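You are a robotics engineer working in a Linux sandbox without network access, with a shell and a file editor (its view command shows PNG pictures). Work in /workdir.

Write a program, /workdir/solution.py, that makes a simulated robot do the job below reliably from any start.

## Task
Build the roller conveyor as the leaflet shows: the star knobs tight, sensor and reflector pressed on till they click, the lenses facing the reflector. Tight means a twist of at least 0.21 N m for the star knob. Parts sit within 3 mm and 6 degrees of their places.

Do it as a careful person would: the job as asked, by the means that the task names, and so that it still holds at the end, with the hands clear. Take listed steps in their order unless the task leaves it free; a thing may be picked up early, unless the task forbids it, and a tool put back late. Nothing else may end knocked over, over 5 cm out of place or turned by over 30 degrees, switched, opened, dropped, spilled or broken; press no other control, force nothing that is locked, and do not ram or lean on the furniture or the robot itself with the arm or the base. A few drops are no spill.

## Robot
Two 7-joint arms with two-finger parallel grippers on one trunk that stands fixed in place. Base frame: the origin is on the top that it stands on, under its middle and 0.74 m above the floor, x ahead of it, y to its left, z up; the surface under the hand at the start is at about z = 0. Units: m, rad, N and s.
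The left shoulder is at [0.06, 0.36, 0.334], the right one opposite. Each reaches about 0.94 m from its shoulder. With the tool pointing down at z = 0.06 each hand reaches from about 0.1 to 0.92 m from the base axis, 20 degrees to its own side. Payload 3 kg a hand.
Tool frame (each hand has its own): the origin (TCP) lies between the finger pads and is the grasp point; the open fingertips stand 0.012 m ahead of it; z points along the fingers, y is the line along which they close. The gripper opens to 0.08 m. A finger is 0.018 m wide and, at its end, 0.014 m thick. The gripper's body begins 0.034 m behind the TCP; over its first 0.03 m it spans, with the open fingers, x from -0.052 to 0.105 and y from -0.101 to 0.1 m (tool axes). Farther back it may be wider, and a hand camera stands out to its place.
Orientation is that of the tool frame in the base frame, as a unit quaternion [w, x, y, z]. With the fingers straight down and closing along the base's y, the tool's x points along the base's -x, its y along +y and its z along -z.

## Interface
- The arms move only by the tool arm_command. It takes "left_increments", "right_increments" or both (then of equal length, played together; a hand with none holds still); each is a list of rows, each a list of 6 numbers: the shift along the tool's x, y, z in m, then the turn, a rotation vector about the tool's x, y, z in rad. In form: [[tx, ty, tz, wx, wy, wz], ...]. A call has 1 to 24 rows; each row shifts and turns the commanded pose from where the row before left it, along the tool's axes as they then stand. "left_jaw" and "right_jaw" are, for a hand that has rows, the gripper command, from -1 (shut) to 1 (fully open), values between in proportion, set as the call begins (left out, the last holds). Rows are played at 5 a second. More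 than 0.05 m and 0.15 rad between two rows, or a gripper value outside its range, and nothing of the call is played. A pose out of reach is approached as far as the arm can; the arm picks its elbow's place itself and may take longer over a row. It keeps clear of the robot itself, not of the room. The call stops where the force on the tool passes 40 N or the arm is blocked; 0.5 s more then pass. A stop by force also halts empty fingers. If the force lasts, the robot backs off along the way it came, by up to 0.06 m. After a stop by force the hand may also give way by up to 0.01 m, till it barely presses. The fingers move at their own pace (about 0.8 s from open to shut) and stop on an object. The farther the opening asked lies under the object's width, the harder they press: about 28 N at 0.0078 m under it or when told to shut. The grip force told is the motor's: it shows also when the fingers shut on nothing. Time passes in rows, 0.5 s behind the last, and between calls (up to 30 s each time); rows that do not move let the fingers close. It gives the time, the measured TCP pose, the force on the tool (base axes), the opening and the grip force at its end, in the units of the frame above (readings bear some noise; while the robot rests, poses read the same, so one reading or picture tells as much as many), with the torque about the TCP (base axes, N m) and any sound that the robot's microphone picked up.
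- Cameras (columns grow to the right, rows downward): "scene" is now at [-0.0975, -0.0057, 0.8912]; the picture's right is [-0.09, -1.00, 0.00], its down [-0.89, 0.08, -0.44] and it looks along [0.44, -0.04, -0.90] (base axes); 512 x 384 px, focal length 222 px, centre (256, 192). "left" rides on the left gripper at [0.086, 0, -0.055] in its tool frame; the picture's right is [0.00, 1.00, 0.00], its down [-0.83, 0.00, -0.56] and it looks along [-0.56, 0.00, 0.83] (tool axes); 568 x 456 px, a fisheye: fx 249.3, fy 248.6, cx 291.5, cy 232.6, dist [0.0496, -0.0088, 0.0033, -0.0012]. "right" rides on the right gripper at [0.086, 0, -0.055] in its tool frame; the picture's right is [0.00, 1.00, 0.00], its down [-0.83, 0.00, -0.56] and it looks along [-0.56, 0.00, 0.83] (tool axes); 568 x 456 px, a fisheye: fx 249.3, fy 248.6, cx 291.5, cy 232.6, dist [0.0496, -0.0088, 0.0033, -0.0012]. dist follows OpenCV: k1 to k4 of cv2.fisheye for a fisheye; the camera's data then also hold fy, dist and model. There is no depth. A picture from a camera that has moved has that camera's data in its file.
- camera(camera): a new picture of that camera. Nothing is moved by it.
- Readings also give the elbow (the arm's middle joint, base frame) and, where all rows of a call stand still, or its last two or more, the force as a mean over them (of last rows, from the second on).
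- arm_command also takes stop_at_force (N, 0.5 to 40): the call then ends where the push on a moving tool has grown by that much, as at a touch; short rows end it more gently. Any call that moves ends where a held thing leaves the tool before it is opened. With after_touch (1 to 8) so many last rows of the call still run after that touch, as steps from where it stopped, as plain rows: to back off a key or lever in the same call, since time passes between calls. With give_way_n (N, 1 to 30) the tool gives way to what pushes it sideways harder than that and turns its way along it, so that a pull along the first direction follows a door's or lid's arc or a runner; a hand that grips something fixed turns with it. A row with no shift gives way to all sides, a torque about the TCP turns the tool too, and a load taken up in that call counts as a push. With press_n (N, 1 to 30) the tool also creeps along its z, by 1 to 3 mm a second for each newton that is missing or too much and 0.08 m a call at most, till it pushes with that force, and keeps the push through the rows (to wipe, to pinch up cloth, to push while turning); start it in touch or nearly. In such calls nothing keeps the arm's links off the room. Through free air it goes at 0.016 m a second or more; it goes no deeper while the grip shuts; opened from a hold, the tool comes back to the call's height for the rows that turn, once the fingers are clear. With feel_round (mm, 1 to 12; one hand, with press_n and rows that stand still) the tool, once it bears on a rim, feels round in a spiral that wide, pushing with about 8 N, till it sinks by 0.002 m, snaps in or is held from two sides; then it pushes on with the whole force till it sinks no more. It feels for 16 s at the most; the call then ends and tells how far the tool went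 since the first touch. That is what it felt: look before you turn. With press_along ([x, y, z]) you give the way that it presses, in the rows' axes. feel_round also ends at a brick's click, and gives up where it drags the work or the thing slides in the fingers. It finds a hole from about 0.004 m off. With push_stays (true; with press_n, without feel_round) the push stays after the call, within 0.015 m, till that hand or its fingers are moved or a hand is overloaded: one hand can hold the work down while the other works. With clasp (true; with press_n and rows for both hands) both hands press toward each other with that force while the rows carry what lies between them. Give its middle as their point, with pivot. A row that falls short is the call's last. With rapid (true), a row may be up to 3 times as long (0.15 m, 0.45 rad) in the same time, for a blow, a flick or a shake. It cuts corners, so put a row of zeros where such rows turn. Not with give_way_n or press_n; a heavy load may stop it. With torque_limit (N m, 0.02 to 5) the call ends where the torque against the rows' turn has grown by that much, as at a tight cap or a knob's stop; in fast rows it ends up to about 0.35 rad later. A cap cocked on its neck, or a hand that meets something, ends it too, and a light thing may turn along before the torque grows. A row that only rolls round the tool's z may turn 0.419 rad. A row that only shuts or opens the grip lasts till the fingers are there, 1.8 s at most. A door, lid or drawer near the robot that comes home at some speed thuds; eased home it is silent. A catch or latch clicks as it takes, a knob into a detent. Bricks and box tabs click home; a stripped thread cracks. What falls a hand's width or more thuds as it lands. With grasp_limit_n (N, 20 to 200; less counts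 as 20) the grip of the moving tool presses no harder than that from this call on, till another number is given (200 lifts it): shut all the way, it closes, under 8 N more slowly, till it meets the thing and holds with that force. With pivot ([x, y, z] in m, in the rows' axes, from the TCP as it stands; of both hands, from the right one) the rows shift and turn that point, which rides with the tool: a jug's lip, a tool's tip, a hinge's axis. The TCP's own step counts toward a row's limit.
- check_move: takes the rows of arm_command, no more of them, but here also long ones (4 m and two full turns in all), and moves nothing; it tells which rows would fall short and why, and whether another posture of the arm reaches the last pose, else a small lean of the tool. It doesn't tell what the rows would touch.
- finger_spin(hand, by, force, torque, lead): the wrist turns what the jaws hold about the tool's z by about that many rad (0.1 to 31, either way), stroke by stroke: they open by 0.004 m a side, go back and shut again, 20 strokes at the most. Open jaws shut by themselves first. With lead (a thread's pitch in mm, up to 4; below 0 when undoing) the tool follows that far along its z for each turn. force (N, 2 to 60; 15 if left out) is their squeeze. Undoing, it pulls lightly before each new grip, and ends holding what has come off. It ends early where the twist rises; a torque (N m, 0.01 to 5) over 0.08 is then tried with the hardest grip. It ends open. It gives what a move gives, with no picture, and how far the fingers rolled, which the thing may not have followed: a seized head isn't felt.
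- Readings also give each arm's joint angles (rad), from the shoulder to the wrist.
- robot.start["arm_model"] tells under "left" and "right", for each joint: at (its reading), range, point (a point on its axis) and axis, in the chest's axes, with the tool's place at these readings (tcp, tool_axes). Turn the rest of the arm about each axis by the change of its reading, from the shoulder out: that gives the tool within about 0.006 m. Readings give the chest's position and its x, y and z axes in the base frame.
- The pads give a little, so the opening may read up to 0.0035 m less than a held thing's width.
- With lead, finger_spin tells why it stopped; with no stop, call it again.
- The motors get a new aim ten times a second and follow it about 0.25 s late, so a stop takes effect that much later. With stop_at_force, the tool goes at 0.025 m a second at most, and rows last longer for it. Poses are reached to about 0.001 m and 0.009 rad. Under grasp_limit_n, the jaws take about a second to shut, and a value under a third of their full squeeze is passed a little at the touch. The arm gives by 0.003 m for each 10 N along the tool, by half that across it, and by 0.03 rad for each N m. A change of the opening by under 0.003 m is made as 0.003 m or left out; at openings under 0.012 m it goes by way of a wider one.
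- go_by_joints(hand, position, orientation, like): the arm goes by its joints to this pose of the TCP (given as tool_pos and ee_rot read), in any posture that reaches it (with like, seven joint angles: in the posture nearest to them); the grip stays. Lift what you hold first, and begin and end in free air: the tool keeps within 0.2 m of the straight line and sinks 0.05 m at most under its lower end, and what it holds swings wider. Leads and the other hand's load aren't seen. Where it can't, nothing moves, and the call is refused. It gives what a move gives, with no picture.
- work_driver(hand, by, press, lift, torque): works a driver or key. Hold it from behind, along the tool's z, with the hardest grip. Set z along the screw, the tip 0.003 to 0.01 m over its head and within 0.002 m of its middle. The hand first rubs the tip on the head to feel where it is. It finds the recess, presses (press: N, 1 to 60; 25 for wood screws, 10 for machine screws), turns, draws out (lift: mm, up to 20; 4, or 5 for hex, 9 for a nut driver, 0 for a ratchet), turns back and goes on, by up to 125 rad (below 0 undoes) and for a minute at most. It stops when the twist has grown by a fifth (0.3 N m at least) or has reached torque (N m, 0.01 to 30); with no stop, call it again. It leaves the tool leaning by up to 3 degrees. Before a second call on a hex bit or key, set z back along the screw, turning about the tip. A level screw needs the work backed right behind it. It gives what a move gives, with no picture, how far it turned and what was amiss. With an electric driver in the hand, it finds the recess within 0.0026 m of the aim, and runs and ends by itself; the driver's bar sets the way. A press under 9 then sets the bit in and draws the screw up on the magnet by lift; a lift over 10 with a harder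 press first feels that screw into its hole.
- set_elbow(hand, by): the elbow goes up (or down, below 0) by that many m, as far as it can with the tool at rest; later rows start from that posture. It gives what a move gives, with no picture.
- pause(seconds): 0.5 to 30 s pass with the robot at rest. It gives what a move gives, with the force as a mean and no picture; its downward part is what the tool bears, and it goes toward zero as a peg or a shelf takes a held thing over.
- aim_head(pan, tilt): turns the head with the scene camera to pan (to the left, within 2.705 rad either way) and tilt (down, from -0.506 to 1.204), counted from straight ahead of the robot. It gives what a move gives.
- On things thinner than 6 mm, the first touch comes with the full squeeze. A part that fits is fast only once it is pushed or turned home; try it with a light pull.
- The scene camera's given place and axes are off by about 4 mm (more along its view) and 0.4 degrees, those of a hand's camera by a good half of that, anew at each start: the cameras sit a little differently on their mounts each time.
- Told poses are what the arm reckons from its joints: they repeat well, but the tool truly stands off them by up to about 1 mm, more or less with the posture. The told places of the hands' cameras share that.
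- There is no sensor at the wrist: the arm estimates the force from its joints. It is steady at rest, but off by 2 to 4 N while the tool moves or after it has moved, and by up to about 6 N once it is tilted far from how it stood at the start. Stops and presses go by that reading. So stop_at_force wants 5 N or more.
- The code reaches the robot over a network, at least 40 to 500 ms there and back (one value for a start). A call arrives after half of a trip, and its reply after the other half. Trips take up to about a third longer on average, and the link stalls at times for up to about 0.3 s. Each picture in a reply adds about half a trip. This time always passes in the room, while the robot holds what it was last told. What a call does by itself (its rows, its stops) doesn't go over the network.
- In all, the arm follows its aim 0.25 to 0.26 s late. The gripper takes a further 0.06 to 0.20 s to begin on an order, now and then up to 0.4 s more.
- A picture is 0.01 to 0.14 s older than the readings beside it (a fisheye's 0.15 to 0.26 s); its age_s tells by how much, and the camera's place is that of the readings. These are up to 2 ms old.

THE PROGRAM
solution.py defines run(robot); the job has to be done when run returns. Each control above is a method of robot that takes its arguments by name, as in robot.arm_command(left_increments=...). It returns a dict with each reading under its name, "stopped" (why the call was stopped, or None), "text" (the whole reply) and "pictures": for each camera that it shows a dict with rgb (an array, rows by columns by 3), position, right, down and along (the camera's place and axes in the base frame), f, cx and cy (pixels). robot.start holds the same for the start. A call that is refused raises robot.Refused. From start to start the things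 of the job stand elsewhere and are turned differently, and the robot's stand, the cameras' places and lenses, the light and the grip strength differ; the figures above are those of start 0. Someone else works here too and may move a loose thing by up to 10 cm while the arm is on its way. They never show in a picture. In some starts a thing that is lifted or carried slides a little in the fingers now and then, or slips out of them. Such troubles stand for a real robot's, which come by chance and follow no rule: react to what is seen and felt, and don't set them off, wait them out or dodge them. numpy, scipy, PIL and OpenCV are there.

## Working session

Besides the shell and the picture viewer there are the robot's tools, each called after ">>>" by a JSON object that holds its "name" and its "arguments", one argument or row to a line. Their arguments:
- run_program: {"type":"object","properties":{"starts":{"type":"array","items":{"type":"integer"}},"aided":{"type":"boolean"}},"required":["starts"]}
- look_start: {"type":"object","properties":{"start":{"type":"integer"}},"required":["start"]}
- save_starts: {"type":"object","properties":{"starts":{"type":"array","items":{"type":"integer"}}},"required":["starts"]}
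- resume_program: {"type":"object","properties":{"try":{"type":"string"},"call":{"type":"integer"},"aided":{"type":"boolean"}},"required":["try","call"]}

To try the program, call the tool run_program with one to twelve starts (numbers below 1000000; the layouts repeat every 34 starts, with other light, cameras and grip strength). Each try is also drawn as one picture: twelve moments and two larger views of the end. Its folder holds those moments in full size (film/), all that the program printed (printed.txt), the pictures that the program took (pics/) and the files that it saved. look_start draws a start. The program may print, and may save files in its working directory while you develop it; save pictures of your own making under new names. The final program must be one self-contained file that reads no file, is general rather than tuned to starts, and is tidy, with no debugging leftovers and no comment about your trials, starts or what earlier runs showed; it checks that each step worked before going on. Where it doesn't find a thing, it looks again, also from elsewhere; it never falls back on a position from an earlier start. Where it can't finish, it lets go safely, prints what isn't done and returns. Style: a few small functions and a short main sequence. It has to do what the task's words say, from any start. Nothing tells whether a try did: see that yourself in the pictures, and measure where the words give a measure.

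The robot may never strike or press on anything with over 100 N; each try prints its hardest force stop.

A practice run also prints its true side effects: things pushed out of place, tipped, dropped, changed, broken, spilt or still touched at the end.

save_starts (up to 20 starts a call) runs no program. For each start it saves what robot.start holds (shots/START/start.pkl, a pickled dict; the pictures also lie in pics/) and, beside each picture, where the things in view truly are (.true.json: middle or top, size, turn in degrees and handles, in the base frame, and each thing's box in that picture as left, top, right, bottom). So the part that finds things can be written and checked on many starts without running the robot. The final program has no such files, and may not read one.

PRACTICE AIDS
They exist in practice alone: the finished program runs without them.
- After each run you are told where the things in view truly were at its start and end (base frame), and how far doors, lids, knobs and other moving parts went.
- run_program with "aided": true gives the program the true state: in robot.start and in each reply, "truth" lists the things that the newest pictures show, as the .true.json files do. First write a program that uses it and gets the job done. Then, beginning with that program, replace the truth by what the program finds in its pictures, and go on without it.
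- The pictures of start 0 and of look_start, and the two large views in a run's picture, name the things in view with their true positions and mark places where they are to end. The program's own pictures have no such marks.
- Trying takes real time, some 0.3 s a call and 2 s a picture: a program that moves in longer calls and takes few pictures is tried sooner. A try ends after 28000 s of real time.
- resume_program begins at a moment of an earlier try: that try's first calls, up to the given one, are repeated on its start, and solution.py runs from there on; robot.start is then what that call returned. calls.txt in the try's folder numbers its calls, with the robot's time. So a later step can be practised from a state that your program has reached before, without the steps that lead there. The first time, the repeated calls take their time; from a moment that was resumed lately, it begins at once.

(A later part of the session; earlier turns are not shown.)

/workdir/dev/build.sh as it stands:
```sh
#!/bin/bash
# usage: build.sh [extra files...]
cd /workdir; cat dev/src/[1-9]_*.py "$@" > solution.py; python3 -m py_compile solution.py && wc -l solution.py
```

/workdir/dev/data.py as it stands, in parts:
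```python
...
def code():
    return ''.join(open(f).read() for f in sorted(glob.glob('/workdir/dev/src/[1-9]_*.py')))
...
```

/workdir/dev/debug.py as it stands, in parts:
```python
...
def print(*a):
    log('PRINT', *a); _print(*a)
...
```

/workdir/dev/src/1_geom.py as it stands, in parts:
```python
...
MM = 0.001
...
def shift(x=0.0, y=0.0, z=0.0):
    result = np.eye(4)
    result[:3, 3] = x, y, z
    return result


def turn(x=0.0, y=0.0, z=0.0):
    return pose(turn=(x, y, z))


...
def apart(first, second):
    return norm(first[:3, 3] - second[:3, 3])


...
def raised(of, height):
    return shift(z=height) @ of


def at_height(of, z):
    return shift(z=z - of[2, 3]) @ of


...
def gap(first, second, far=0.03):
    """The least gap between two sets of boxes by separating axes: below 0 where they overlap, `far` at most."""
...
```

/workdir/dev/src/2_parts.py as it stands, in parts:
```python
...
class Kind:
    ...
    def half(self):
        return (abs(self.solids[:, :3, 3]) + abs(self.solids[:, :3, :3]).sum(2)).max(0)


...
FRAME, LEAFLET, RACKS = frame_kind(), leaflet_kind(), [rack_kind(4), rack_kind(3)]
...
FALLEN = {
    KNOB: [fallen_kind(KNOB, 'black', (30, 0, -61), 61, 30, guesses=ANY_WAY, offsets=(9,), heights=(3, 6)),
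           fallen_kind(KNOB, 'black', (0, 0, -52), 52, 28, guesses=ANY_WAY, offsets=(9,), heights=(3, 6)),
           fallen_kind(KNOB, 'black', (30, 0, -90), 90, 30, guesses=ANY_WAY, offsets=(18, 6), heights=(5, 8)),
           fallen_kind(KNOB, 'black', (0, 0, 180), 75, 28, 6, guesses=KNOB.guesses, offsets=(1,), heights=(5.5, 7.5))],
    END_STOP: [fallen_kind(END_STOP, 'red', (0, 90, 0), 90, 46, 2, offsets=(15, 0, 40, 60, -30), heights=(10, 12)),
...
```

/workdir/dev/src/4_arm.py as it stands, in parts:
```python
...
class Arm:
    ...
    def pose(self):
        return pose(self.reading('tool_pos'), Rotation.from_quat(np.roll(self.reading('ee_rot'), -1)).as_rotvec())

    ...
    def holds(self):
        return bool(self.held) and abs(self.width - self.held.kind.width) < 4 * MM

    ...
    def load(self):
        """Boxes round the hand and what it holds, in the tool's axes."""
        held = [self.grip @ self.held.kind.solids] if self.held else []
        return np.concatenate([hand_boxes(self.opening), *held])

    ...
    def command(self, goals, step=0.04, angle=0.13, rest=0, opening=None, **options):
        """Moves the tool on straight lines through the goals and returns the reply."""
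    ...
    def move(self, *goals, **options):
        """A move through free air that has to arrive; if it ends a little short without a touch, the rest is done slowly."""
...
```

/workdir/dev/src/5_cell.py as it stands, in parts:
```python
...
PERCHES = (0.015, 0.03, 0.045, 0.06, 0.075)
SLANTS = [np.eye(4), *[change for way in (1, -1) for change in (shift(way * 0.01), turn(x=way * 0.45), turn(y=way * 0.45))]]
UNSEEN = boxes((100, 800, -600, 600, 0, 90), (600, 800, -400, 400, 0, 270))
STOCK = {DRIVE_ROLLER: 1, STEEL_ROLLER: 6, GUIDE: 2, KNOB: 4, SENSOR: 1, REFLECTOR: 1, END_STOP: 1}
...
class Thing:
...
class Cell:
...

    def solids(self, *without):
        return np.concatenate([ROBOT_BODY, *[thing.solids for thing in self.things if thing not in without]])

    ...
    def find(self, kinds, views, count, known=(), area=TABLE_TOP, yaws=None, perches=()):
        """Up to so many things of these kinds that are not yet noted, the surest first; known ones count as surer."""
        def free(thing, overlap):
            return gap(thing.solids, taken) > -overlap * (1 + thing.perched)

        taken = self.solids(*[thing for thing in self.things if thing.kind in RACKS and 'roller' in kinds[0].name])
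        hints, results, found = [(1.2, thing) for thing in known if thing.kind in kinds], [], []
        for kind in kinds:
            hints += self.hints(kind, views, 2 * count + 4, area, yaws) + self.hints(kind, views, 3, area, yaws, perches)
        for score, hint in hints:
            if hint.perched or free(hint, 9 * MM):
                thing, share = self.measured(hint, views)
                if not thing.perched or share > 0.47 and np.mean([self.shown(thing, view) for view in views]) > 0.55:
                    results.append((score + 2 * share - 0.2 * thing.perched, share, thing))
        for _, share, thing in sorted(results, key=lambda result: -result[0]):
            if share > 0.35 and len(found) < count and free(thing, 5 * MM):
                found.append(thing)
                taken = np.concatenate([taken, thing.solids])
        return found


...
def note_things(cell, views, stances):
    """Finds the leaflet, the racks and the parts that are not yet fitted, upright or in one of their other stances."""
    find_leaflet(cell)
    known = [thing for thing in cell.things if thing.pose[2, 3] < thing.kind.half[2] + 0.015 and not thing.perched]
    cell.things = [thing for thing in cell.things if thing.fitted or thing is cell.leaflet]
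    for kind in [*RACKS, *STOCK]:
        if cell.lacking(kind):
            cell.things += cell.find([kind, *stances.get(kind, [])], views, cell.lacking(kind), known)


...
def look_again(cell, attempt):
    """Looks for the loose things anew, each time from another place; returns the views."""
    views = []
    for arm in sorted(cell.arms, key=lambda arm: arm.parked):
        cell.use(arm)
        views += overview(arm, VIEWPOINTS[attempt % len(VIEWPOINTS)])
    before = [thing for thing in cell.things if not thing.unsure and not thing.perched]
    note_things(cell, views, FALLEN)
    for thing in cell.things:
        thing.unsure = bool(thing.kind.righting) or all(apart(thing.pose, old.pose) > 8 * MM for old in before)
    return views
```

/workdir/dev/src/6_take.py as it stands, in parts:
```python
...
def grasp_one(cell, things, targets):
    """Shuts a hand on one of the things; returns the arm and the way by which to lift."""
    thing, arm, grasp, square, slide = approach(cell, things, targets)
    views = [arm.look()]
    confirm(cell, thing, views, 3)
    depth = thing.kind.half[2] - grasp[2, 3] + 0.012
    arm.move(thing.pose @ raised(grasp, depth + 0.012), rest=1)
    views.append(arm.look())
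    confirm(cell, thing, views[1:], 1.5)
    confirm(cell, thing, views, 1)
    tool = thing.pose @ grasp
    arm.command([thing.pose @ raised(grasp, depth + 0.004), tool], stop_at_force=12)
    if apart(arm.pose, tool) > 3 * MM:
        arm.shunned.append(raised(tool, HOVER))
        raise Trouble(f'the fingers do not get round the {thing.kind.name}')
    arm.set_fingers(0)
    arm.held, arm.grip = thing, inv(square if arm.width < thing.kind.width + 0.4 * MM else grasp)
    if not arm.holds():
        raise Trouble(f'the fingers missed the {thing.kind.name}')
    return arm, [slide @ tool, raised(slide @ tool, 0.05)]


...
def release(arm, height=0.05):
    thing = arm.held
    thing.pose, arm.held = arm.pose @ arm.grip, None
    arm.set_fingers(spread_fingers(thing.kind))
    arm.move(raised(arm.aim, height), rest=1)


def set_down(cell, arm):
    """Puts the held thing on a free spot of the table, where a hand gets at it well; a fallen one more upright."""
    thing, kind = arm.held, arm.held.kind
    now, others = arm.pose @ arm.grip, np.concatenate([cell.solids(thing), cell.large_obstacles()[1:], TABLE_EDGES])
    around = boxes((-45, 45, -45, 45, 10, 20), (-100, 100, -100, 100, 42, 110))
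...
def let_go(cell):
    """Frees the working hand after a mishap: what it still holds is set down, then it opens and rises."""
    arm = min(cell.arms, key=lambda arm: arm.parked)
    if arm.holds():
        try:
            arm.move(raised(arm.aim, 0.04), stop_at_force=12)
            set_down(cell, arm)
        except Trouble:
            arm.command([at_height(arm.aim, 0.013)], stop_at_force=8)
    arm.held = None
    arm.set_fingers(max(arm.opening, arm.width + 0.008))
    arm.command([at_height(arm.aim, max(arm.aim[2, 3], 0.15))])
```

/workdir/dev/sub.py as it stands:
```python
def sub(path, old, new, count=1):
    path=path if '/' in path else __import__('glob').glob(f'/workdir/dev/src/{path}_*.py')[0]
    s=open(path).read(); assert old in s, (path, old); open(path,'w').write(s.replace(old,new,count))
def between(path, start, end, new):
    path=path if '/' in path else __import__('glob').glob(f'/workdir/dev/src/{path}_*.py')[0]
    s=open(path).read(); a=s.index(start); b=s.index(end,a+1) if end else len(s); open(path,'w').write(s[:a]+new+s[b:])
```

```bash
cd /workdir; PYTHONPATH=dev python3 - <<'E'
from sub import *
sub('5',"""SLANTS = [np.eye(4), *[change for way in (1, -1) for change in (shift(way * 0.01), turn(x=way * 0.45), turn(y=way * 0.45))]]
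""","""SLANTS = [*map(shift, (0, 0.01, -0.01, 0.025, -0.025)), turn(x=0.45), turn(x=-0.45), turn(y=0.45), turn(y=-0.45)]
""")
sub('5',"""    known = [thing for thing in cell.things if thing.pose[2, 3] < thing.kind.half[2] + 0.015 and not thing.perched]
""","""    known = cell.settled()
""")
sub('5',"""    before = [thing for thing in cell.things if not thing.unsure and not thing.perched]
    note_things(cell, views, FALLEN)
    for thing in cell.things:
        thing.unsure = bool(thing.kind.righting) or all(apart(thing.pose, old.pose) > 8 * MM for old in before)
""","""    known = cell.settled()
    note_things(cell, views, FALLEN)
    for thing in cell.things:
        new = all(apart(thing.pose, old.pose) > 8 * MM for old in known)
        thing.unsure = not thing.fitted and (new or thing.kind.righting != 0)
""")
sub('5',"""    def solids(self, *without):""","""    def settled(self):
        \"\"\"The things that are known to stand on the table or in a rack.\"\"\"
        return [thing for thing in self.things
                if thing.pose[2, 3] < thing.kind.half[2] + 0.015 and not thing.perched and not thing.unsure]

    def solids(self, *without):""")
sub('5',"""        hints, results, found = [(1.2""","""        if self.leaflet in self.things:
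            taken = np.concatenate([taken, self.leaflet.pose @ shift(-8 * MM) @ LEAFLET.solids])
        hints, results, found = [(1.2""")
sub('6',"""    if arm.holds():
        try:
            arm.move(raised(arm.aim, 0.04), stop_at_force=12)
            set_down(cell, arm)
        except Trouble:
            arm.command([at_height(arm.aim, 0.013)], stop_at_force=8)
    arm.held = None
""","""    thing = arm.held
    if arm.holds():
        try:
            arm.move(raised(arm.aim, 0.04), stop_at_force=12)
            set_down(cell, arm)
        except Trouble:
            arm.command([at_height(arm.aim, 0.013)], stop_at_force=8)
    if thing:
        thing.unsure, arm.held = True, None
""")
sub('6',"arm.move(thing.pose @ raised(grasp, depth + 0.012), rest=1)","arm.move(thing.pose @ raised(grasp, depth + 0.012), rest=1, stop_at_force=12)")
E
dev/build.sh dev/debug.py
grep -n "find leaflet\|find rack" runs/034_start145/log.txt | head -3 | cut -c1-150; python3 - <<'E'
import glob,json
import numpy as np
# nearest distance of racks / parts to the leaflet in the saved layouts
import sys; sys.path.insert(0,'/workdir/dev')
from data import *; exec(code())
import pickle
worst=[]
for f in sorted(glob.glob('/workdir/runs/03[34]_*/snaps.pkl')+glob.glob('/workdir/runs/02[69]_*/snaps.pkl')):
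    s=pickle.load(open(f,'rb')); k=[k for k in sorted(s) if len(s[k]['things'])>15]
    if not k: continue
    K=[FRAME,LEAFLET,*RACKS,*STOCK]; T=[Thing(K[i],v['pose']) for i,v in s[k[0]]['things'] if i<len(K)]
    L=[t for t in T if t.kind is LEAFLET][0]
    worst.append(min((round(gap(t.solids,L.pose@shift(-.008)@LEAFLET.solids,.1)*1e3),t.kind.name) for t in T if t.kind not in(FRAME,LEAFLET)))
print(sorted(worst)[:6],len(worst))
E
```

```text
1927 solution.py
32:[  58.7 #46] find leaflet [10] ['[ 539.71 -183.55    6.  ][-0.21 -0.27 12.06]']
33:[  58.7 #46] find rack [0, 1, 5, 6] ['[446.48 303.34   9.75][ -0.07  -0.33 102.72]']
34:[  58.7 #46] find rack [0, 1, 5, 6] ['[ 394.98 -323.7    10.45][-0.11  0.06 91.07]']
[(18, 'rack'), (21, 'rack'), (23, 'rack'), (24, 'rack'), (24, 'rack'), (24, 'rack')] 46
```

>>> {"name": "run_program", "arguments": {
  "starts": [181,182,183,186,187,189,191,192,202,203,137,156],
  "aided": true
}}

```text
start 181: the program ran to its end; ended at 1076 s after 654 calls; force stops 0; side effects: none; picture: runs/038_start181/film.png
truly, at the start (base frame, m): drive roller middle [0.524, 0.474, 0.02], turned -82.0 degrees; steel roller middle [0.479, 0.467, 0.02], turned -82.0 degrees; steel roller middle [0.57, 0.481, 0.02], turned -82.0 degrees; steel roller middle [0.615, 0.487, 0.02], turned -82.0 degrees; steel roller middle [0.348, -0.157, 0.02], turned -80.0 degrees; steel roller middle [0.393, -0.149, 0.02], turned -80.0 degrees; steel roller middle [0.438, -0.142, 0.02], turned -80.0 degrees; side guide middle [0.167, 0.145, 0.008], turned -110.0 degrees; side guide middle [0.279, 0.169, 0.008], turned -90.0 degrees; end stop middle [0.188, -0.14, 0.023], turned 19.0 degrees; star knob middle [0.334, 0.384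, 0.012], turned -90.0 degrees; star knob middle [0.257, -0.058, 0.012], turned -118.0 degrees; star knob middle [0.222, 0.356, 0.012], turned -69.0 degrees; star knob middle [0.277, -0.123, 0.012], turned -75.0 degrees; light sensor middle [0.288, -0.249, 0.018], turned -100.0 degrees; reflector middle [0.22, 0.492, 0.018], turned -65.0 degrees
truly, at the end (base frame, m): drive roller middle [0.408, 0.313, 0.052], turned -180.0 degrees; steel roller middle [0.408, 0.265, 0.052], turned -180.0 degrees; steel roller middle [0.407, 0.217, 0.052], turned 0.0 degrees; steel roller middle [0.408, 0.169, 0.052], turned 0.0 degrees; steel roller middle [0.408, 0.025, 0.052], turned -180.0 degrees; steel roller middle [0.407, 0.073, 0.052], turned 0.0 degrees; steel roller middle [0.408, 0.121, 0.052], turned 0.0 degrees; side guide middle [0.483, 0.168, 0.068], turned 90.0 degrees; side guide middle [0.332, 0.169, 0.068], turned -90.0 degrees; end stop middle [0.407, -0.035, 0.059], turned -90.0 degrees; star knob middle [0.483, 0.049, 0.087], turned -44.0 degrees; star knob middle [0.483, 0.289, 0.087], turned -162.0 degrees; star knob middle [0.331, 0.049, 0.087], turned 81.0 degrees; star knob middle [0.331, 0.289, 0.087], turned 150.0 degrees; light sensor middle [0.483, -0.003, 0.078], turned -90.0 degrees; reflector middle [0.331, -0.003, 0.078], turned -90.0 degrees

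start 182: the program ran to its end; ended at 1134 s after 634 calls; force stops 0; side effects: none; picture: runs/038_start182/film.png
truly, at the start (base frame, m): drive roller middle [0.409, 0.238, 0.02], turned -76.0 degrees; steel roller middle [0.364, 0.226, 0.02], turned -76.0 degrees; steel roller middle [0.454, 0.249, 0.02], turned -76.0 degrees; steel roller middle [0.498, 0.261, 0.02], turned -76.0 degrees; steel roller middle [0.482, -0.39, 0.02], turned -98.0 degrees; steel roller middle [0.528, -0.396, 0.02], turned -98.0 degrees; steel roller middle [0.573, -0.403, 0.02], turned -98.0 degrees; side guide middle [0.177, -0.031, 0.008], turned -77.0 degrees; side guide middle [0.248, -0.028, 0.008], turned -90.0 degrees; end stop middle [0.21, -0.308, 0.023], turned -18.0 degrees; star knob middle [0.266, 0.254, 0.012], turned -106.0 degrees; star knob middle [0.305, -0.267, 0.012], turned -64.0 degrees; star knob middle [0.241, 0.173, 0.012], turned -118.0 degrees; star knob middle [0.314, -0.328, 0.012], turned -92.0 degrees; light sensor middle [0.398, -0.294, 0.018], turned -112.0 degrees; reflector middle [0.172, 0.207, 0.018], turned -124.0 degrees
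truly, at the end (base frame, m): drive roller middle [0.407, 0.113, 0.052], turned 0.0 degrees; steel roller middle [0.407, 0.065, 0.052], turned 0.0 degrees; steel roller middle [0.408, -0.175, 0.052], turned 0.0 degrees; steel roller middle [0.407, -0.127, 0.052], turned -180.0 degrees; steel roller middle [0.407, -0.079, 0.052], turned 0.0 degrees; steel roller middle [0.407, -0.031, 0.052], turned 0.0 degrees; steel roller middle [0.408, 0.017, 0.052], turned 180.0 degrees; side guide middle [0.483, -0.032, 0.068], turned 90.0 degrees; side guide middle [0.331, -0.03, 0.068], turned -90.0 degrees; end stop middle [0.407, -0.235, 0.059], turned 90.0 degrees; star knob middle [0.331, 0.089, 0.087], turned -161.0 degrees; star knob middle [0.331, -0.151, 0.087], turned -98.0 degrees; star knob middle [0.483, 0.089, 0.087], turned 78.0 degrees; star knob middle [0.483, -0.151, 0.087], turned 24.0 degrees; light sensor middle [0.483, -0.203, 0.078], turned -90.0 degrees; reflector middle [0.331, -0.203, 0.078], turned -90.0 degrees

start 183: the program ran to its end; ended at 1319 s after 662 calls; force stops 0; side effects: none; picture: runs/038_start183/film.png
truly, at the start (base frame, m): drive roller middle [0.459, 0.384, 0.02], turned -82.0 degrees; steel roller middle [0.413, 0.378, 0.02], turned -82.0 degrees; steel roller middle [0.504, 0.39, 0.02], turned -82.0 degrees; steel roller middle [0.55, 0.396, 0.02], turned -82.0 degrees; steel roller middle [0.471, -0.308, 0.02], turned -78.0 degrees; steel roller middle [0.516, -0.299, 0.02], turned -78.0 degrees; steel roller middle [0.561, -0.289, 0.02], turned -78.0 degrees; side guide middle [0.194, 0.051, 0.008], turned -92.0 degrees; side guide middle [0.27, 0.073, 0.008], turned -96.0 degrees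; end stop middle [0.133, -0.125, 0.023], turned 16.0 degrees; star knob middle [0.354, 0.322, 0.012], turned -93.0 degrees; star knob middle [0.244, -0.118, 0.012], turned -104.0 degrees; star knob middle [0.238, 0.273, 0.012], turned -112.0 degrees; star knob middle [0.242, -0.248, 0.012], turned -100.0 degrees; light sensor middle [0.287, -0.356, 0.018], turned -102.0 degrees; reflector middle [0.25, 0.409, 0.018], turned -108.0 degrees
truly, at the end (base frame, m): drive roller middle [0.407, 0.213, 0.052], turned 180.0 degrees; steel roller middle [0.407, 0.165, 0.052], turned 180.0 degrees; steel roller middle [0.407, 0.117, 0.052], turned 180.0 degrees; steel roller middle [0.406, 0.069, 0.052], turned 0.0 degrees; steel roller middle [0.407, 0.021, 0.052], turned -180.0 degrees; steel roller middle [0.407, -0.027, 0.052], turned -180.0 degrees; steel roller middle [0.407, -0.075, 0.052], turned 0.0 degrees; side guide middle [0.483, 0.069, 0.068], turned 90.0 degrees; side guide middle [0.33, 0.068, 0.068], turned 90.0 degrees; end stop middle [0.408, -0.135, 0.059], turned -90.0 degrees; star knob middle [0.331, -0.051, 0.087], turned -45.0 degrees; star knob middle [0.483, 0.189, 0.087], turned -160.0 degrees; star knob middle [0.331, 0.189, 0.087], turned 24.0 degrees; star knob middle [0.483, -0.051, 0.087], turned -31.0 degrees; light sensor middle [0.483, -0.103, 0.078], turned -90.0 degrees; reflector middle [0.331, -0.103, 0.078], turned -90.0 degrees

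start 186: the program ran to its end; ended at 1222 s after 719 calls; force stops 0; side effects: none; picture: runs/038_start186/film.png
truly, at the start (base frame, m): drive roller middle [0.491, 0.413, 0.02], turned -112.0 degrees; steel roller middle [0.448, 0.43, 0.02], turned -112.0 degrees; steel roller middle [0.534, 0.396, 0.02], turned -112.0 degrees; steel roller middle [0.576, 0.379, 0.02], turned -112.0 degrees; steel roller middle [0.487, -0.287, 0.02], turned -95.0 degrees; steel roller middle [0.533, -0.291, 0.02], turned -95.0 degrees; steel roller middle [0.579, -0.295, 0.02], turned -95.0 degrees; side guide middle [0.165, 0.055, 0.008], turned -103.0 degrees; side guide middle [0.238, 0.092, 0.008], turned -90.0 degrees; end stop middle [0.231, -0.269, 0.023], turned 15.0 degrees; star knob middle [0.238, 0.315, 0.012], turned -99.0 degrees; star knob middle [0.381, -0.177, 0.012], turned -84.0 degrees; star knob middle [0.347, 0.324, 0.012], turned -115.0 degrees; star knob middle [0.2, -0.132, 0.012], turned -64.0 degrees; light sensor middle [0.396, -0.29, 0.018], turned -81.0 degrees; reflector middle [0.26, 0.406, 0.018], turned -72.0 degrees
truly, at the end (base frame, m): drive roller middle [0.408, 0.214, 0.052], turned 180.0 degrees; steel roller middle [0.407, 0.165, 0.052], turned 0.0 degrees; steel roller middle [0.407, 0.118, 0.052], turned 0.0 degrees; steel roller middle [0.407, 0.069, 0.052], turned 0.0 degrees; steel roller middle [0.408, -0.027, 0.052], turned 0.0 degrees; steel roller middle [0.408, -0.075, 0.052], turned 180.0 degrees; steel roller middle [0.406, 0.022, 0.052], turned -180.0 degrees; side guide middle [0.483, 0.069, 0.068], turned 90.0 degrees; side guide middle [0.331, 0.069, 0.068], turned 90.0 degrees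; end stop middle [0.407, -0.135, 0.059], turned 90.0 degrees; star knob middle [0.331, 0.189, 0.087], turned 28.0 degrees; star knob middle [0.483, -0.051, 0.087], turned 141.0 degrees; star knob middle [0.331, -0.051, 0.087], turned 78.0 degrees; star knob middle [0.483, 0.189, 0.087], turned 82.0 degrees; light sensor middle [0.483, -0.103, 0.078], turned -90.0 degrees; reflector middle [0.331, -0.103, 0.078], turned -90.0 degrees
far side guide: the side guide is no longer where it was

start 187: the program ran to its end; ended at 1038 s after 675 calls; force stops 0; side effects: none; picture: runs/038_start187/film.png
truly, at the start (base frame, m): drive roller middle [0.42, 0.267, 0.02], turned -71.0 degrees; steel roller middle [0.377, 0.252, 0.02], turned -71.0 degrees; steel roller middle [0.464, 0.282, 0.02], turned -71.0 degrees; steel roller middle [0.507, 0.297, 0.02], turned -71.0 degrees; steel roller middle [0.405, -0.41, 0.02], turned -103.0 degrees; steel roller middle [0.45, -0.421, 0.02], turned -103.0 degrees; steel roller middle [0.495, -0.431, 0.02], turned -103.0 degrees; side guide middle [0.223, 0.057, 0.008], turned -89.0 degrees; side guide middle [0.284, -0.073, 0.008], turned -86.0 degrees; end stop middle [0.192, -0.299, 0.023], turned -20.0 degrees; star knob middle [0.264, 0.248, 0.012], turned -88.0 degrees; star knob middle [0.292, 0.184, 0.012], turned -77.0 degrees; light sensor middle [0.279, -0.422, 0.018], turned -91.0 degrees; reflector middle [0.188, 0.246, 0.018], turned -124.0 degrees; leaflet middle [0.641, -0.077, 0.133], turned -88.0 degrees; roller holder middle [0.45, -0.421, 0.011], turned -103.0 degrees
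truly, at the end (base frame, m): drive roller middle [0.407, 0.113, 0.052], turned 180.0 degrees; steel roller middle [0.407, 0.065, 0.052], turned -180.0 degrees; steel roller middle [0.407, 0.017, 0.052], turned 0.0 degrees; steel roller middle [0.407, -0.031, 0.052], turned 180.0 degrees; steel roller middle [0.407, -0.175, 0.052], turned -180.0 degrees; steel roller middle [0.407, -0.127, 0.052], turned 0.0 degrees; steel roller middle [0.408, -0.079, 0.052], turned -180.0 degrees; side guide middle [0.482, -0.031, 0.068], turned -90.0 degrees; side guide middle [0.33, -0.031, 0.068], turned -90.0 degrees; end stop middle [0.407, -0.235, 0.059], turned 90.0 degrees; star knob middle [0.483, 0.089, 0.087], turned -109.0 degrees; star knob middle [0.331, -0.151, 0.087], turned 133.0 degrees; star knob middle [0.331, 0.089, 0.087], turned -95.0 degrees; star knob middle [0.483, -0.151, 0.087], turned -37.0 degrees; light sensor middle [0.483, -0.203, 0.078], turned -90.0 degrees; reflector middle [0.331, -0.203, 0.078], turned -90.0 degrees

start 189: the program ran to its end; ended at 1134 s after 705 calls; force stops 1, the hardest at 40 N; side effects: none; picture: runs/038_start189/film.png
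truly, at the start (base frame, m): drive roller middle [0.496, 0.389, 0.02], turned -106.0 degrees; steel roller middle [0.452, 0.402, 0.02], turned -106.0 degrees; steel roller middle [0.54, 0.377, 0.02], turned -106.0 degrees; steel roller middle [0.584, 0.364, 0.02], turned -106.0 degrees; steel roller middle [0.417, -0.298, 0.02], turned -55.0 degrees; steel roller middle [0.454, -0.271, 0.02], turned -55.0 degrees; steel roller middle [0.492, -0.244, 0.02], turned -55.0 degrees; side guide middle [0.168, 0.094, 0.008], turned -93.0 degrees; side guide middle [0.269, 0.028, 0.008], turned -90.0 degrees; end stop middle [0.207, -0.196, 0.023], turned 16.0 degrees; star knob middle [0.305, 0.317, 0.012], turned -108.0 degrees; star knob middle [0.308, -0.184, 0.012], turned -107.0 degrees; star knob middle [0.225, 0.244, 0.012], turned -67.0 degrees; star knob middle [0.284, -0.241, 0.012], turned -87.0 degrees; light sensor middle [0.325, -0.298, 0.018], turned -117.0 degrees; reflector middle [0.376, 0.335, 0.018], turned -69.0 degrees
truly, at the end (base frame, m): drive roller middle [0.406, 0.213, 0.052], turned -180.0 degrees; steel roller middle [0.407, 0.165, 0.052], turned 0.0 degrees; steel roller middle [0.408, 0.069, 0.052], turned 0.0 degrees; steel roller middle [0.407, 0.117, 0.052], turned -180.0 degrees; steel roller middle [0.408, -0.075, 0.052], turned -180.0 degrees; steel roller middle [0.408, -0.027, 0.052], turned 0.0 degrees; steel roller middle [0.407, 0.021, 0.052], turned 0.0 degrees; side guide middle [0.483, 0.07, 0.068], turned 90.0 degrees; side guide middle [0.332, 0.068, 0.068], turned 90.0 degrees; end stop middle [0.407, -0.134, 0.059], turned -90.0 degrees; star knob middle [0.331, 0.189, 0.087], turned 83.0 degrees; star knob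 middle [0.331, -0.051, 0.087], turned 135.0 degrees; star knob middle [0.483, 0.189, 0.087], turned 144.0 degrees; star knob middle [0.483, -0.051, 0.087], turned -167.0 degrees; light sensor middle [0.483, -0.103, 0.078], turned -89.0 degrees; reflector middle [0.331, -0.103, 0.078], turned -90.0 degrees
star knob 1: the star knob does not sit in its place

start 191: the program ran to its end; ended at 1241 s after 679 calls; force stops 0; side effects: none; picture: runs/038_start191/film.png
truly, at the start (base frame, m): drive roller middle [0.421, 0.411, 0.02], turned -123.0 degrees; steel roller middle [0.383, 0.436, 0.02], turned -123.0 degrees; steel roller middle [0.46, 0.386, 0.02], turned -123.0 degrees; steel roller middle [0.498, 0.361, 0.02], turned -123.0 degrees; steel roller middle [0.374, -0.316, 0.02], turned -87.0 degrees; steel roller middle [0.42, -0.314, 0.02], turned -87.0 degrees; steel roller middle [0.466, -0.311, 0.02], turned -87.0 degrees; side guide middle [0.185, 0.089, 0.008], turned -93.0 degrees; side guide middle [0.261, 0.028, 0.008], turned -90.0 degrees; end stop middle [0.097, -0.161, 0.023], turned 36.0 degrees; star knob middle [0.21, 0.292, 0.012], turned -117.0 degrees; star knob middle [0.267, -0.184, 0.012], turned -66.0 degrees; star knob middle [0.27, 0.216, 0.012], turned -95.0 degrees; star knob middle [0.361, -0.165, 0.012], turned -116.0 degrees; light sensor middle [0.175, -0.292, 0.018], turned -88.0 degrees; reflector middle [0.272, 0.297, 0.018], turned -98.0 degrees
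truly, at the end (base frame, m): drive roller middle [0.407, 0.213, 0.052], turned 0.0 degrees; steel roller middle [0.407, 0.165, 0.052], turned 180.0 degrees; steel roller middle [0.407, 0.069, 0.052], turned -180.0 degrees; steel roller middle [0.407, 0.117, 0.052], turned 180.0 degrees; steel roller middle [0.407, -0.075, 0.052], turned 0.0 degrees; steel roller middle [0.408, 0.021, 0.052], turned 180.0 degrees; steel roller middle [0.407, -0.027, 0.052], turned 0.0 degrees; side guide middle [0.483, 0.069, 0.068], turned 90.0 degrees; side guide middle [0.331, 0.07, 0.068], turned -90.0 degrees; end stop middle [0.407, -0.135, 0.059], turned 90.0 degrees; star knob middle [0.331, -0.051, 0.087], turned 76.0 degrees; star knob middle [0.483, 0.189, 0.087], turned 78.0 degrees; star knob middle [0.483, -0.051, 0.087], turned 18.0 degrees; star knob middle [0.331, 0.189, 0.087], turned 87.0 degrees; light sensor middle [0.483, -0.103, 0.078], turned -90.0 degrees; reflector middle [0.331, -0.103, 0.078], turned -91.0 degrees

start 192: the program ran to its end; ended at 1175 s after 681 calls; force stops 0; side effects: none; picture: runs/038_start192/film.png
truly, at the start (base frame, m): drive roller middle [0.478, 0.405, 0.02], turned -106.0 degrees; steel roller middle [0.434, 0.418, 0.02], turned -106.0 degrees; steel roller middle [0.522, 0.393, 0.02], turned -106.0 degrees; steel roller middle [0.566, 0.38, 0.02], turned -106.0 degrees; steel roller middle [0.406, -0.273, 0.02], turned -51.0 degrees; steel roller middle [0.441, -0.244, 0.02], turned -51.0 degrees; steel roller middle [0.477, -0.215, 0.02], turned -51.0 degrees; side guide middle [0.179, 0.069, 0.008], turned -79.0 degrees; side guide middle [0.275, 0.043, 0.008], turned -92.0 degrees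; end stop middle [0.216, -0.237, 0.023], turned -20.0 degrees; star knob middle [0.276, 0.331, 0.012], turned -90.0 degrees; star knob middle [0.306, -0.177, 0.012], turned -117.0 degrees; star knob middle [0.341, 0.296, 0.012], turned -67.0 degrees; star knob middle [0.288, -0.261, 0.012], turned -92.0 degrees; light sensor middle [0.312, -0.347, 0.018], turned -102.0 degrees; reflector middle [0.228, 0.327, 0.018], turned -75.0 degrees
truly, at the end (base frame, m): drive roller middle [0.406, 0.213, 0.052], turned -180.0 degrees; steel roller middle [0.407, 0.165, 0.052], turned 0.0 degrees; steel roller middle [0.408, 0.117, 0.052], turned 180.0 degrees; steel roller middle [0.408, 0.069, 0.052], turned 0.0 degrees; steel roller middle [0.408, -0.075, 0.052], turned -180.0 degrees; steel roller middle [0.408, -0.027, 0.052], turned 0.0 degrees; steel roller middle [0.407, 0.021, 0.052], turned -180.0 degrees; side guide middle [0.484, 0.069, 0.068], turned -90.0 degrees; side guide middle [0.33, 0.068, 0.068], turned -90.0 degrees; end stop middle [0.408, -0.135, 0.059], turned 90.0 degrees; star knob middle [0.331, 0.189, 0.087], turned 87.0 degrees; star knob middle [0.483, -0.051, 0.087], turned 145.0 degrees; star knob middle [0.331, -0.051, 0.087], turned 133.0 degrees; star knob middle [0.483, 0.189, 0.087], turned -39.0 degrees; light sensor middle [0.483, -0.103, 0.078], turned -90.0 degrees; reflector middle [0.331, -0.103, 0.078], turned -90.0 degrees
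far side guide: the side guide is no longer where it was

start 202: the program ran to its end; ended at 1154 s after 676 calls; force stops 1, the hardest at 40 N; side effects: none; picture: runs/038_start202/film.png
truly, at the start (base frame, m): drive roller middle [0.48, 0.306, 0.02], turned -120.0 degrees; steel roller middle [0.44, 0.329, 0.02], turned -120.0 degrees; steel roller middle [0.52, 0.284, 0.02], turned -120.0 degrees; steel roller middle [0.56, 0.261, 0.02], turned -120.0 degrees; steel roller middle [0.393, -0.392, 0.02], turned -70.0 degrees; steel roller middle [0.437, -0.376, 0.02], turned -70.0 degrees; steel roller middle [0.48, -0.36, 0.02], turned -70.0 degrees; side guide middle [0.198, -0.029, 0.008], turned -89.0 degrees; side guide middle [0.261, -0.084, 0.008], turned -84.0 degrees; end stop middle [0.234, -0.328, 0.023], turned 4.0 degrees; star knob middle [0.231, 0.226, 0.012], turned -75.0 degrees; star knob middle [0.152, -0.169, 0.012], turned -97.0 degrees; star knob middle [0.297, 0.19, 0.012], turned -106.0 degrees; star knob middle [0.318, -0.301, 0.012], turned -83.0 degrees; light sensor middle [0.293, -0.39, 0.018], turned -75.0 degrees; reflector middle [0.16, 0.226, 0.018], turned -105.0 degrees
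truly, at the end (base frame, m): drive roller middle [0.407, 0.113, 0.052], turned -180.0 degrees; steel roller middle [0.408, 0.065, 0.052], turned 0.0 degrees; steel roller middle [0.408, -0.031, 0.052], turned 180.0 degrees; steel roller middle [0.408, 0.017, 0.052], turned -180.0 degrees; steel roller middle [0.408, -0.175, 0.052], turned -180.0 degrees; steel roller middle [0.407, -0.127, 0.052], turned 180.0 degrees; steel roller middle [0.408, -0.079, 0.052], turned 180.0 degrees; side guide middle [0.483, -0.032, 0.068], turned 90.0 degrees; side guide middle [0.331, -0.03, 0.068], turned -90.0 degrees; end stop middle [0.408, -0.235, 0.059], turned 90.0 degrees; star knob middle [0.331, 0.089, 0.087], turned 147.0 degrees; star knob middle [0.483, 0.089, 0.087], turned 19.0 degrees; star knob middle [0.483, -0.151, 0.087], turned -63.0 degrees; star knob middle [0.331, -0.151, 0.087], turned 132.0 degrees; light sensor middle [0.483, -0.203, 0.078], turned -90.0 degrees; reflector middle [0.331, -0.203, 0.078], turned -91.0 degrees
star knob 3: the star knob is no longer where it was

start 203: the program ran to its end; ended at 1311 s after 691 calls; force stops 0; side effects: none; picture: runs/038_start203/film.png
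truly, at the start (base frame, m): drive roller middle [0.404, 0.415, 0.02], turned -87.0 degrees; steel roller middle [0.358, 0.413, 0.02], turned -87.0 degrees; steel roller middle [0.45, 0.417, 0.02], turned -87.0 degrees; steel roller middle [0.495, 0.42, 0.02], turned -87.0 degrees; steel roller middle [0.428, -0.316, 0.02], turned -68.0 degrees; steel roller middle [0.471, -0.299, 0.02], turned -68.0 degrees; steel roller middle [0.513, -0.283, 0.02], turned -68.0 degrees; side guide middle [0.172, -0.02, 0.008], turned -97.0 degrees; side guide middle [0.239, 0.056, 0.008], turned -95.0 degrees; end stop middle [0.235, -0.203, 0.023], turned -6.0 degrees; star knob middle [0.298, 0.314, 0.012], turned -72.0 degrees; star knob middle [0.288, -0.184, 0.012], turned -112.0 degrees; star knob middle [0.23, 0.248, 0.012], turned -80.0 degrees; star knob middle [0.282, -0.281, 0.012], turned -75.0 degrees; light sensor middle [0.328, -0.274, 0.018], turned -96.0 degrees; reflector middle [0.279, 0.432, 0.018], turned -114.0 degrees
truly, at the end (base frame, m): drive roller middle [0.407, 0.213, 0.052], turned -180.0 degrees; steel roller middle [0.407, 0.165, 0.052], turned 0.0 degrees; steel roller middle [0.407, 0.117, 0.052], turned -180.0 degrees; steel roller middle [0.407, 0.069, 0.052], turned -180.0 degrees; steel roller middle [0.407, -0.075, 0.052], turned 0.0 degrees; steel roller middle [0.408, -0.027, 0.052], turned 180.0 degrees; steel roller middle [0.408, 0.021, 0.052], turned 180.0 degrees; side guide middle [0.331, 0.069, 0.068], turned 90.0 degrees; side guide middle [0.484, 0.069, 0.068], turned 90.0 degrees; end stop middle [0.407, -0.135, 0.059], turned 90.0 degrees; star knob middle [0.331, -0.051, 0.087], turned -152.0 degrees; star knob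 middle [0.483, 0.189, 0.087], turned 31.0 degrees; star knob middle [0.331, 0.189, 0.087], turned 152.0 degrees; star knob middle [0.483, -0.051, 0.087], turned -102.0 degrees; light sensor middle [0.483, -0.103, 0.078], turned -90.0 degrees; reflector middle [0.331, -0.103, 0.078], turned -90.0 degrees
steel roller 3: the left hand was held up: stopped in row 5 (left hand): the held thing left the tool; the commanded pose is now the measured one

start 137: the program ran to its end; ended at 1276 s after 751 calls; force stops 0; side effects: none; picture: runs/038_start137/film.png
truly, at the start (base frame, m): drive roller middle [0.429, 0.39, 0.02], turned -81.0 degrees; steel roller middle [0.384, 0.383, 0.02], turned -81.0 degrees; steel roller middle [0.474, 0.398, 0.02], turned -81.0 degrees; steel roller middle [0.52, 0.405, 0.02], turned -81.0 degrees; steel roller middle [0.345, -0.265, 0.02], turned -96.0 degrees; steel roller middle [0.39, -0.27, 0.02], turned -96.0 degrees; steel roller middle [0.436, -0.275, 0.02], turned -96.0 degrees; side guide middle [0.198, 0.117, 0.008], turned -85.0 degrees; side guide middle [0.265, 0.043, 0.008], turned -91.0 degrees; end stop middle [0.12, -0.177, 0.023], turned -15.0 degrees; star knob middle [0.234, 0.355, 0.012], turned -80.0 degrees; star knob middle [0.212, -0.1, 0.012], turned -79.0 degrees; star knob middle [0.349, 0.266, 0.012], turned -100.0 degrees; star knob middle [0.224, -0.162, 0.012], turned -56.0 degrees; light sensor middle [0.192, -0.267, 0.018], turned -126.0 degrees; reflector middle [0.306, 0.388, 0.018], turned -80.0 degrees
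truly, at the end (base frame, m): drive roller middle [0.406, 0.213, 0.052], turned 180.0 degrees; steel roller middle [0.407, 0.165, 0.052], turned -180.0 degrees; steel roller middle [0.407, 0.117, 0.052], turned 0.0 degrees; steel roller middle [0.407, 0.069, 0.052], turned 180.0 degrees; steel roller middle [0.408, -0.075, 0.052], turned 0.0 degrees; steel roller middle [0.408, -0.027, 0.052], turned 0.0 degrees; steel roller middle [0.408, 0.021, 0.052], turned -180.0 degrees; side guide middle [0.483, 0.068, 0.068], turned -90.0 degrees; side guide middle [0.332, 0.069, 0.068], turned -90.0 degrees; end stop middle [0.408, -0.135, 0.059], turned 90.0 degrees; star knob middle [0.331, -0.051, 0.087], turned 82.0 degrees; star knob middle [0.483, 0.189, 0.087], turned -95.0 degrees; star knob middle [0.483, -0.051, 0.087], turned 134.0 degrees; star knob middle [0.331, 0.189, 0.087], turned 10.0 degrees; light sensor middle [0.483, -0.103, 0.078], turned -90.0 degrees; reflector middle [0.331, -0.103, 0.078], turned -90.0 degrees

start 156: the program ran to its end; ended at 1046 s after 653 calls; force stops 0; side effects: none; picture: runs/038_start156/film.png
truly, at the start (base frame, m): drive roller middle [0.478, 0.375, 0.02], turned -63.0 degrees; steel roller middle [0.437, 0.354, 0.02], turned -63.0 degrees; steel roller middle [0.519, 0.395, 0.02], turned -63.0 degrees; steel roller middle [0.56, 0.416, 0.02], turned -63.0 degrees; steel roller middle [0.402, -0.3, 0.02], turned -124.0 degrees; steel roller middle [0.44, -0.326, 0.02], turned -124.0 degrees; steel roller middle [0.478, -0.351, 0.02], turned -124.0 degrees; side guide middle [0.195, 0.076, 0.008], turned -79.0 degrees; side guide middle [0.271, 0.02, 0.008], turned -87.0 degrees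; end stop middle [0.21, -0.203, 0.023], turned 10.0 degrees; star knob middle [0.227, 0.313, 0.012], turned -77.0 degrees; star knob middle [0.307, -0.165, 0.012], turned -88.0 degrees; star knob middle [0.305, 0.29, 0.012], turned -121.0 degrees; star knob middle [0.291, -0.234, 0.012], turned -100.0 degrees; light sensor middle [0.296, -0.34, 0.018], turned -65.0 degrees; reflector middle [0.259, 0.362, 0.018], turned -73.0 degrees
truly, at the end (base frame, m): drive roller middle [0.407, 0.213, 0.052], turned 180.0 degrees; steel roller middle [0.407, 0.165, 0.052], turned 0.0 degrees; steel roller middle [0.407, 0.117, 0.052], turned -180.0 degrees; steel roller middle [0.407, 0.069, 0.052], turned 0.0 degrees; steel roller middle [0.407, -0.075, 0.052], turned 0.0 degrees; steel roller middle [0.408, 0.022, 0.052], turned 0.0 degrees; steel roller middle [0.407, -0.027, 0.052], turned 0.0 degrees; side guide middle [0.484, 0.069, 0.068], turned 90.0 degrees; side guide middle [0.331, 0.069, 0.068], turned 90.0 degrees; end stop middle [0.408, -0.135, 0.059], turned 90.0 degrees; star knob middle [0.331, 0.189, 0.087], turned 77.0 degrees; star knob middle [0.483, -0.051, 0.087], turned -164.0 degrees; star knob middle [0.331, -0.051, 0.087], turned 135.0 degrees; star knob middle [0.483, 0.189, 0.087], turned -152.0 degrees; light sensor middle [0.483, -0.103, 0.078], turned -90.0 degrees; reflector middle [0.331, -0.103, 0.078], turned -91.0 degrees
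```

```bash
cd /workdir; cp -r dev/src dev/src_bak12; ls runs | tail -15; wc -l dev/src/*; grep PRINT runs/038_start189/log.txt; grep PRINT runs/038_start202/log.txt; cat dev/lg.sh
```

```text
037_start132
037_start133
037_start136
038_start137
038_start156
038_start181
038_start182
038_start183
038_start186
038_start187
038_start189
038_start191
038_start192
038_start202
038_start203
  158 dev/src/1_geom.py
  214 dev/src/2_parts.py
  186 dev/src/3_vision.py
  336 dev/src/4_arm.py
  217 dev/src/5_cell.py
  408 dev/src/6_take.py
  211 dev/src/7_fit.py
   85 dev/src/8_main.py
 1815 total
[ 479.6 #300] PRINT star knob 1: the star knob does not sit in its place
[ 633.9 #397] PRINT star knob 3: the star knob is no longer where it was
#!/bin/bash
# lg.sh run from to : compact log between call numbers
awk -v a=$2 -v b=$3 '{ if (match($0,/#[0-9]+\]/)) n=substr($0,RSTART+1,RLENGTH-2)+0; if (n>=a && n<=b) print }' /workdir/runs/$1/log.txt | sed -E 's/^\[ *[0-9.]+ //; s/arm_command/cmd/; s/ +/ /g; s/stopped in row ([0-9]+) \([a-z]+ hand\): /STOP\1 /; s/the force on the tool changed by as much as was asked/touch/; s/; the commanded pose is now the measured one//; s/\{\}//; s/stop_at_force/saf/; s/'"'"'//g' | cut -c1-${4:-200}
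```

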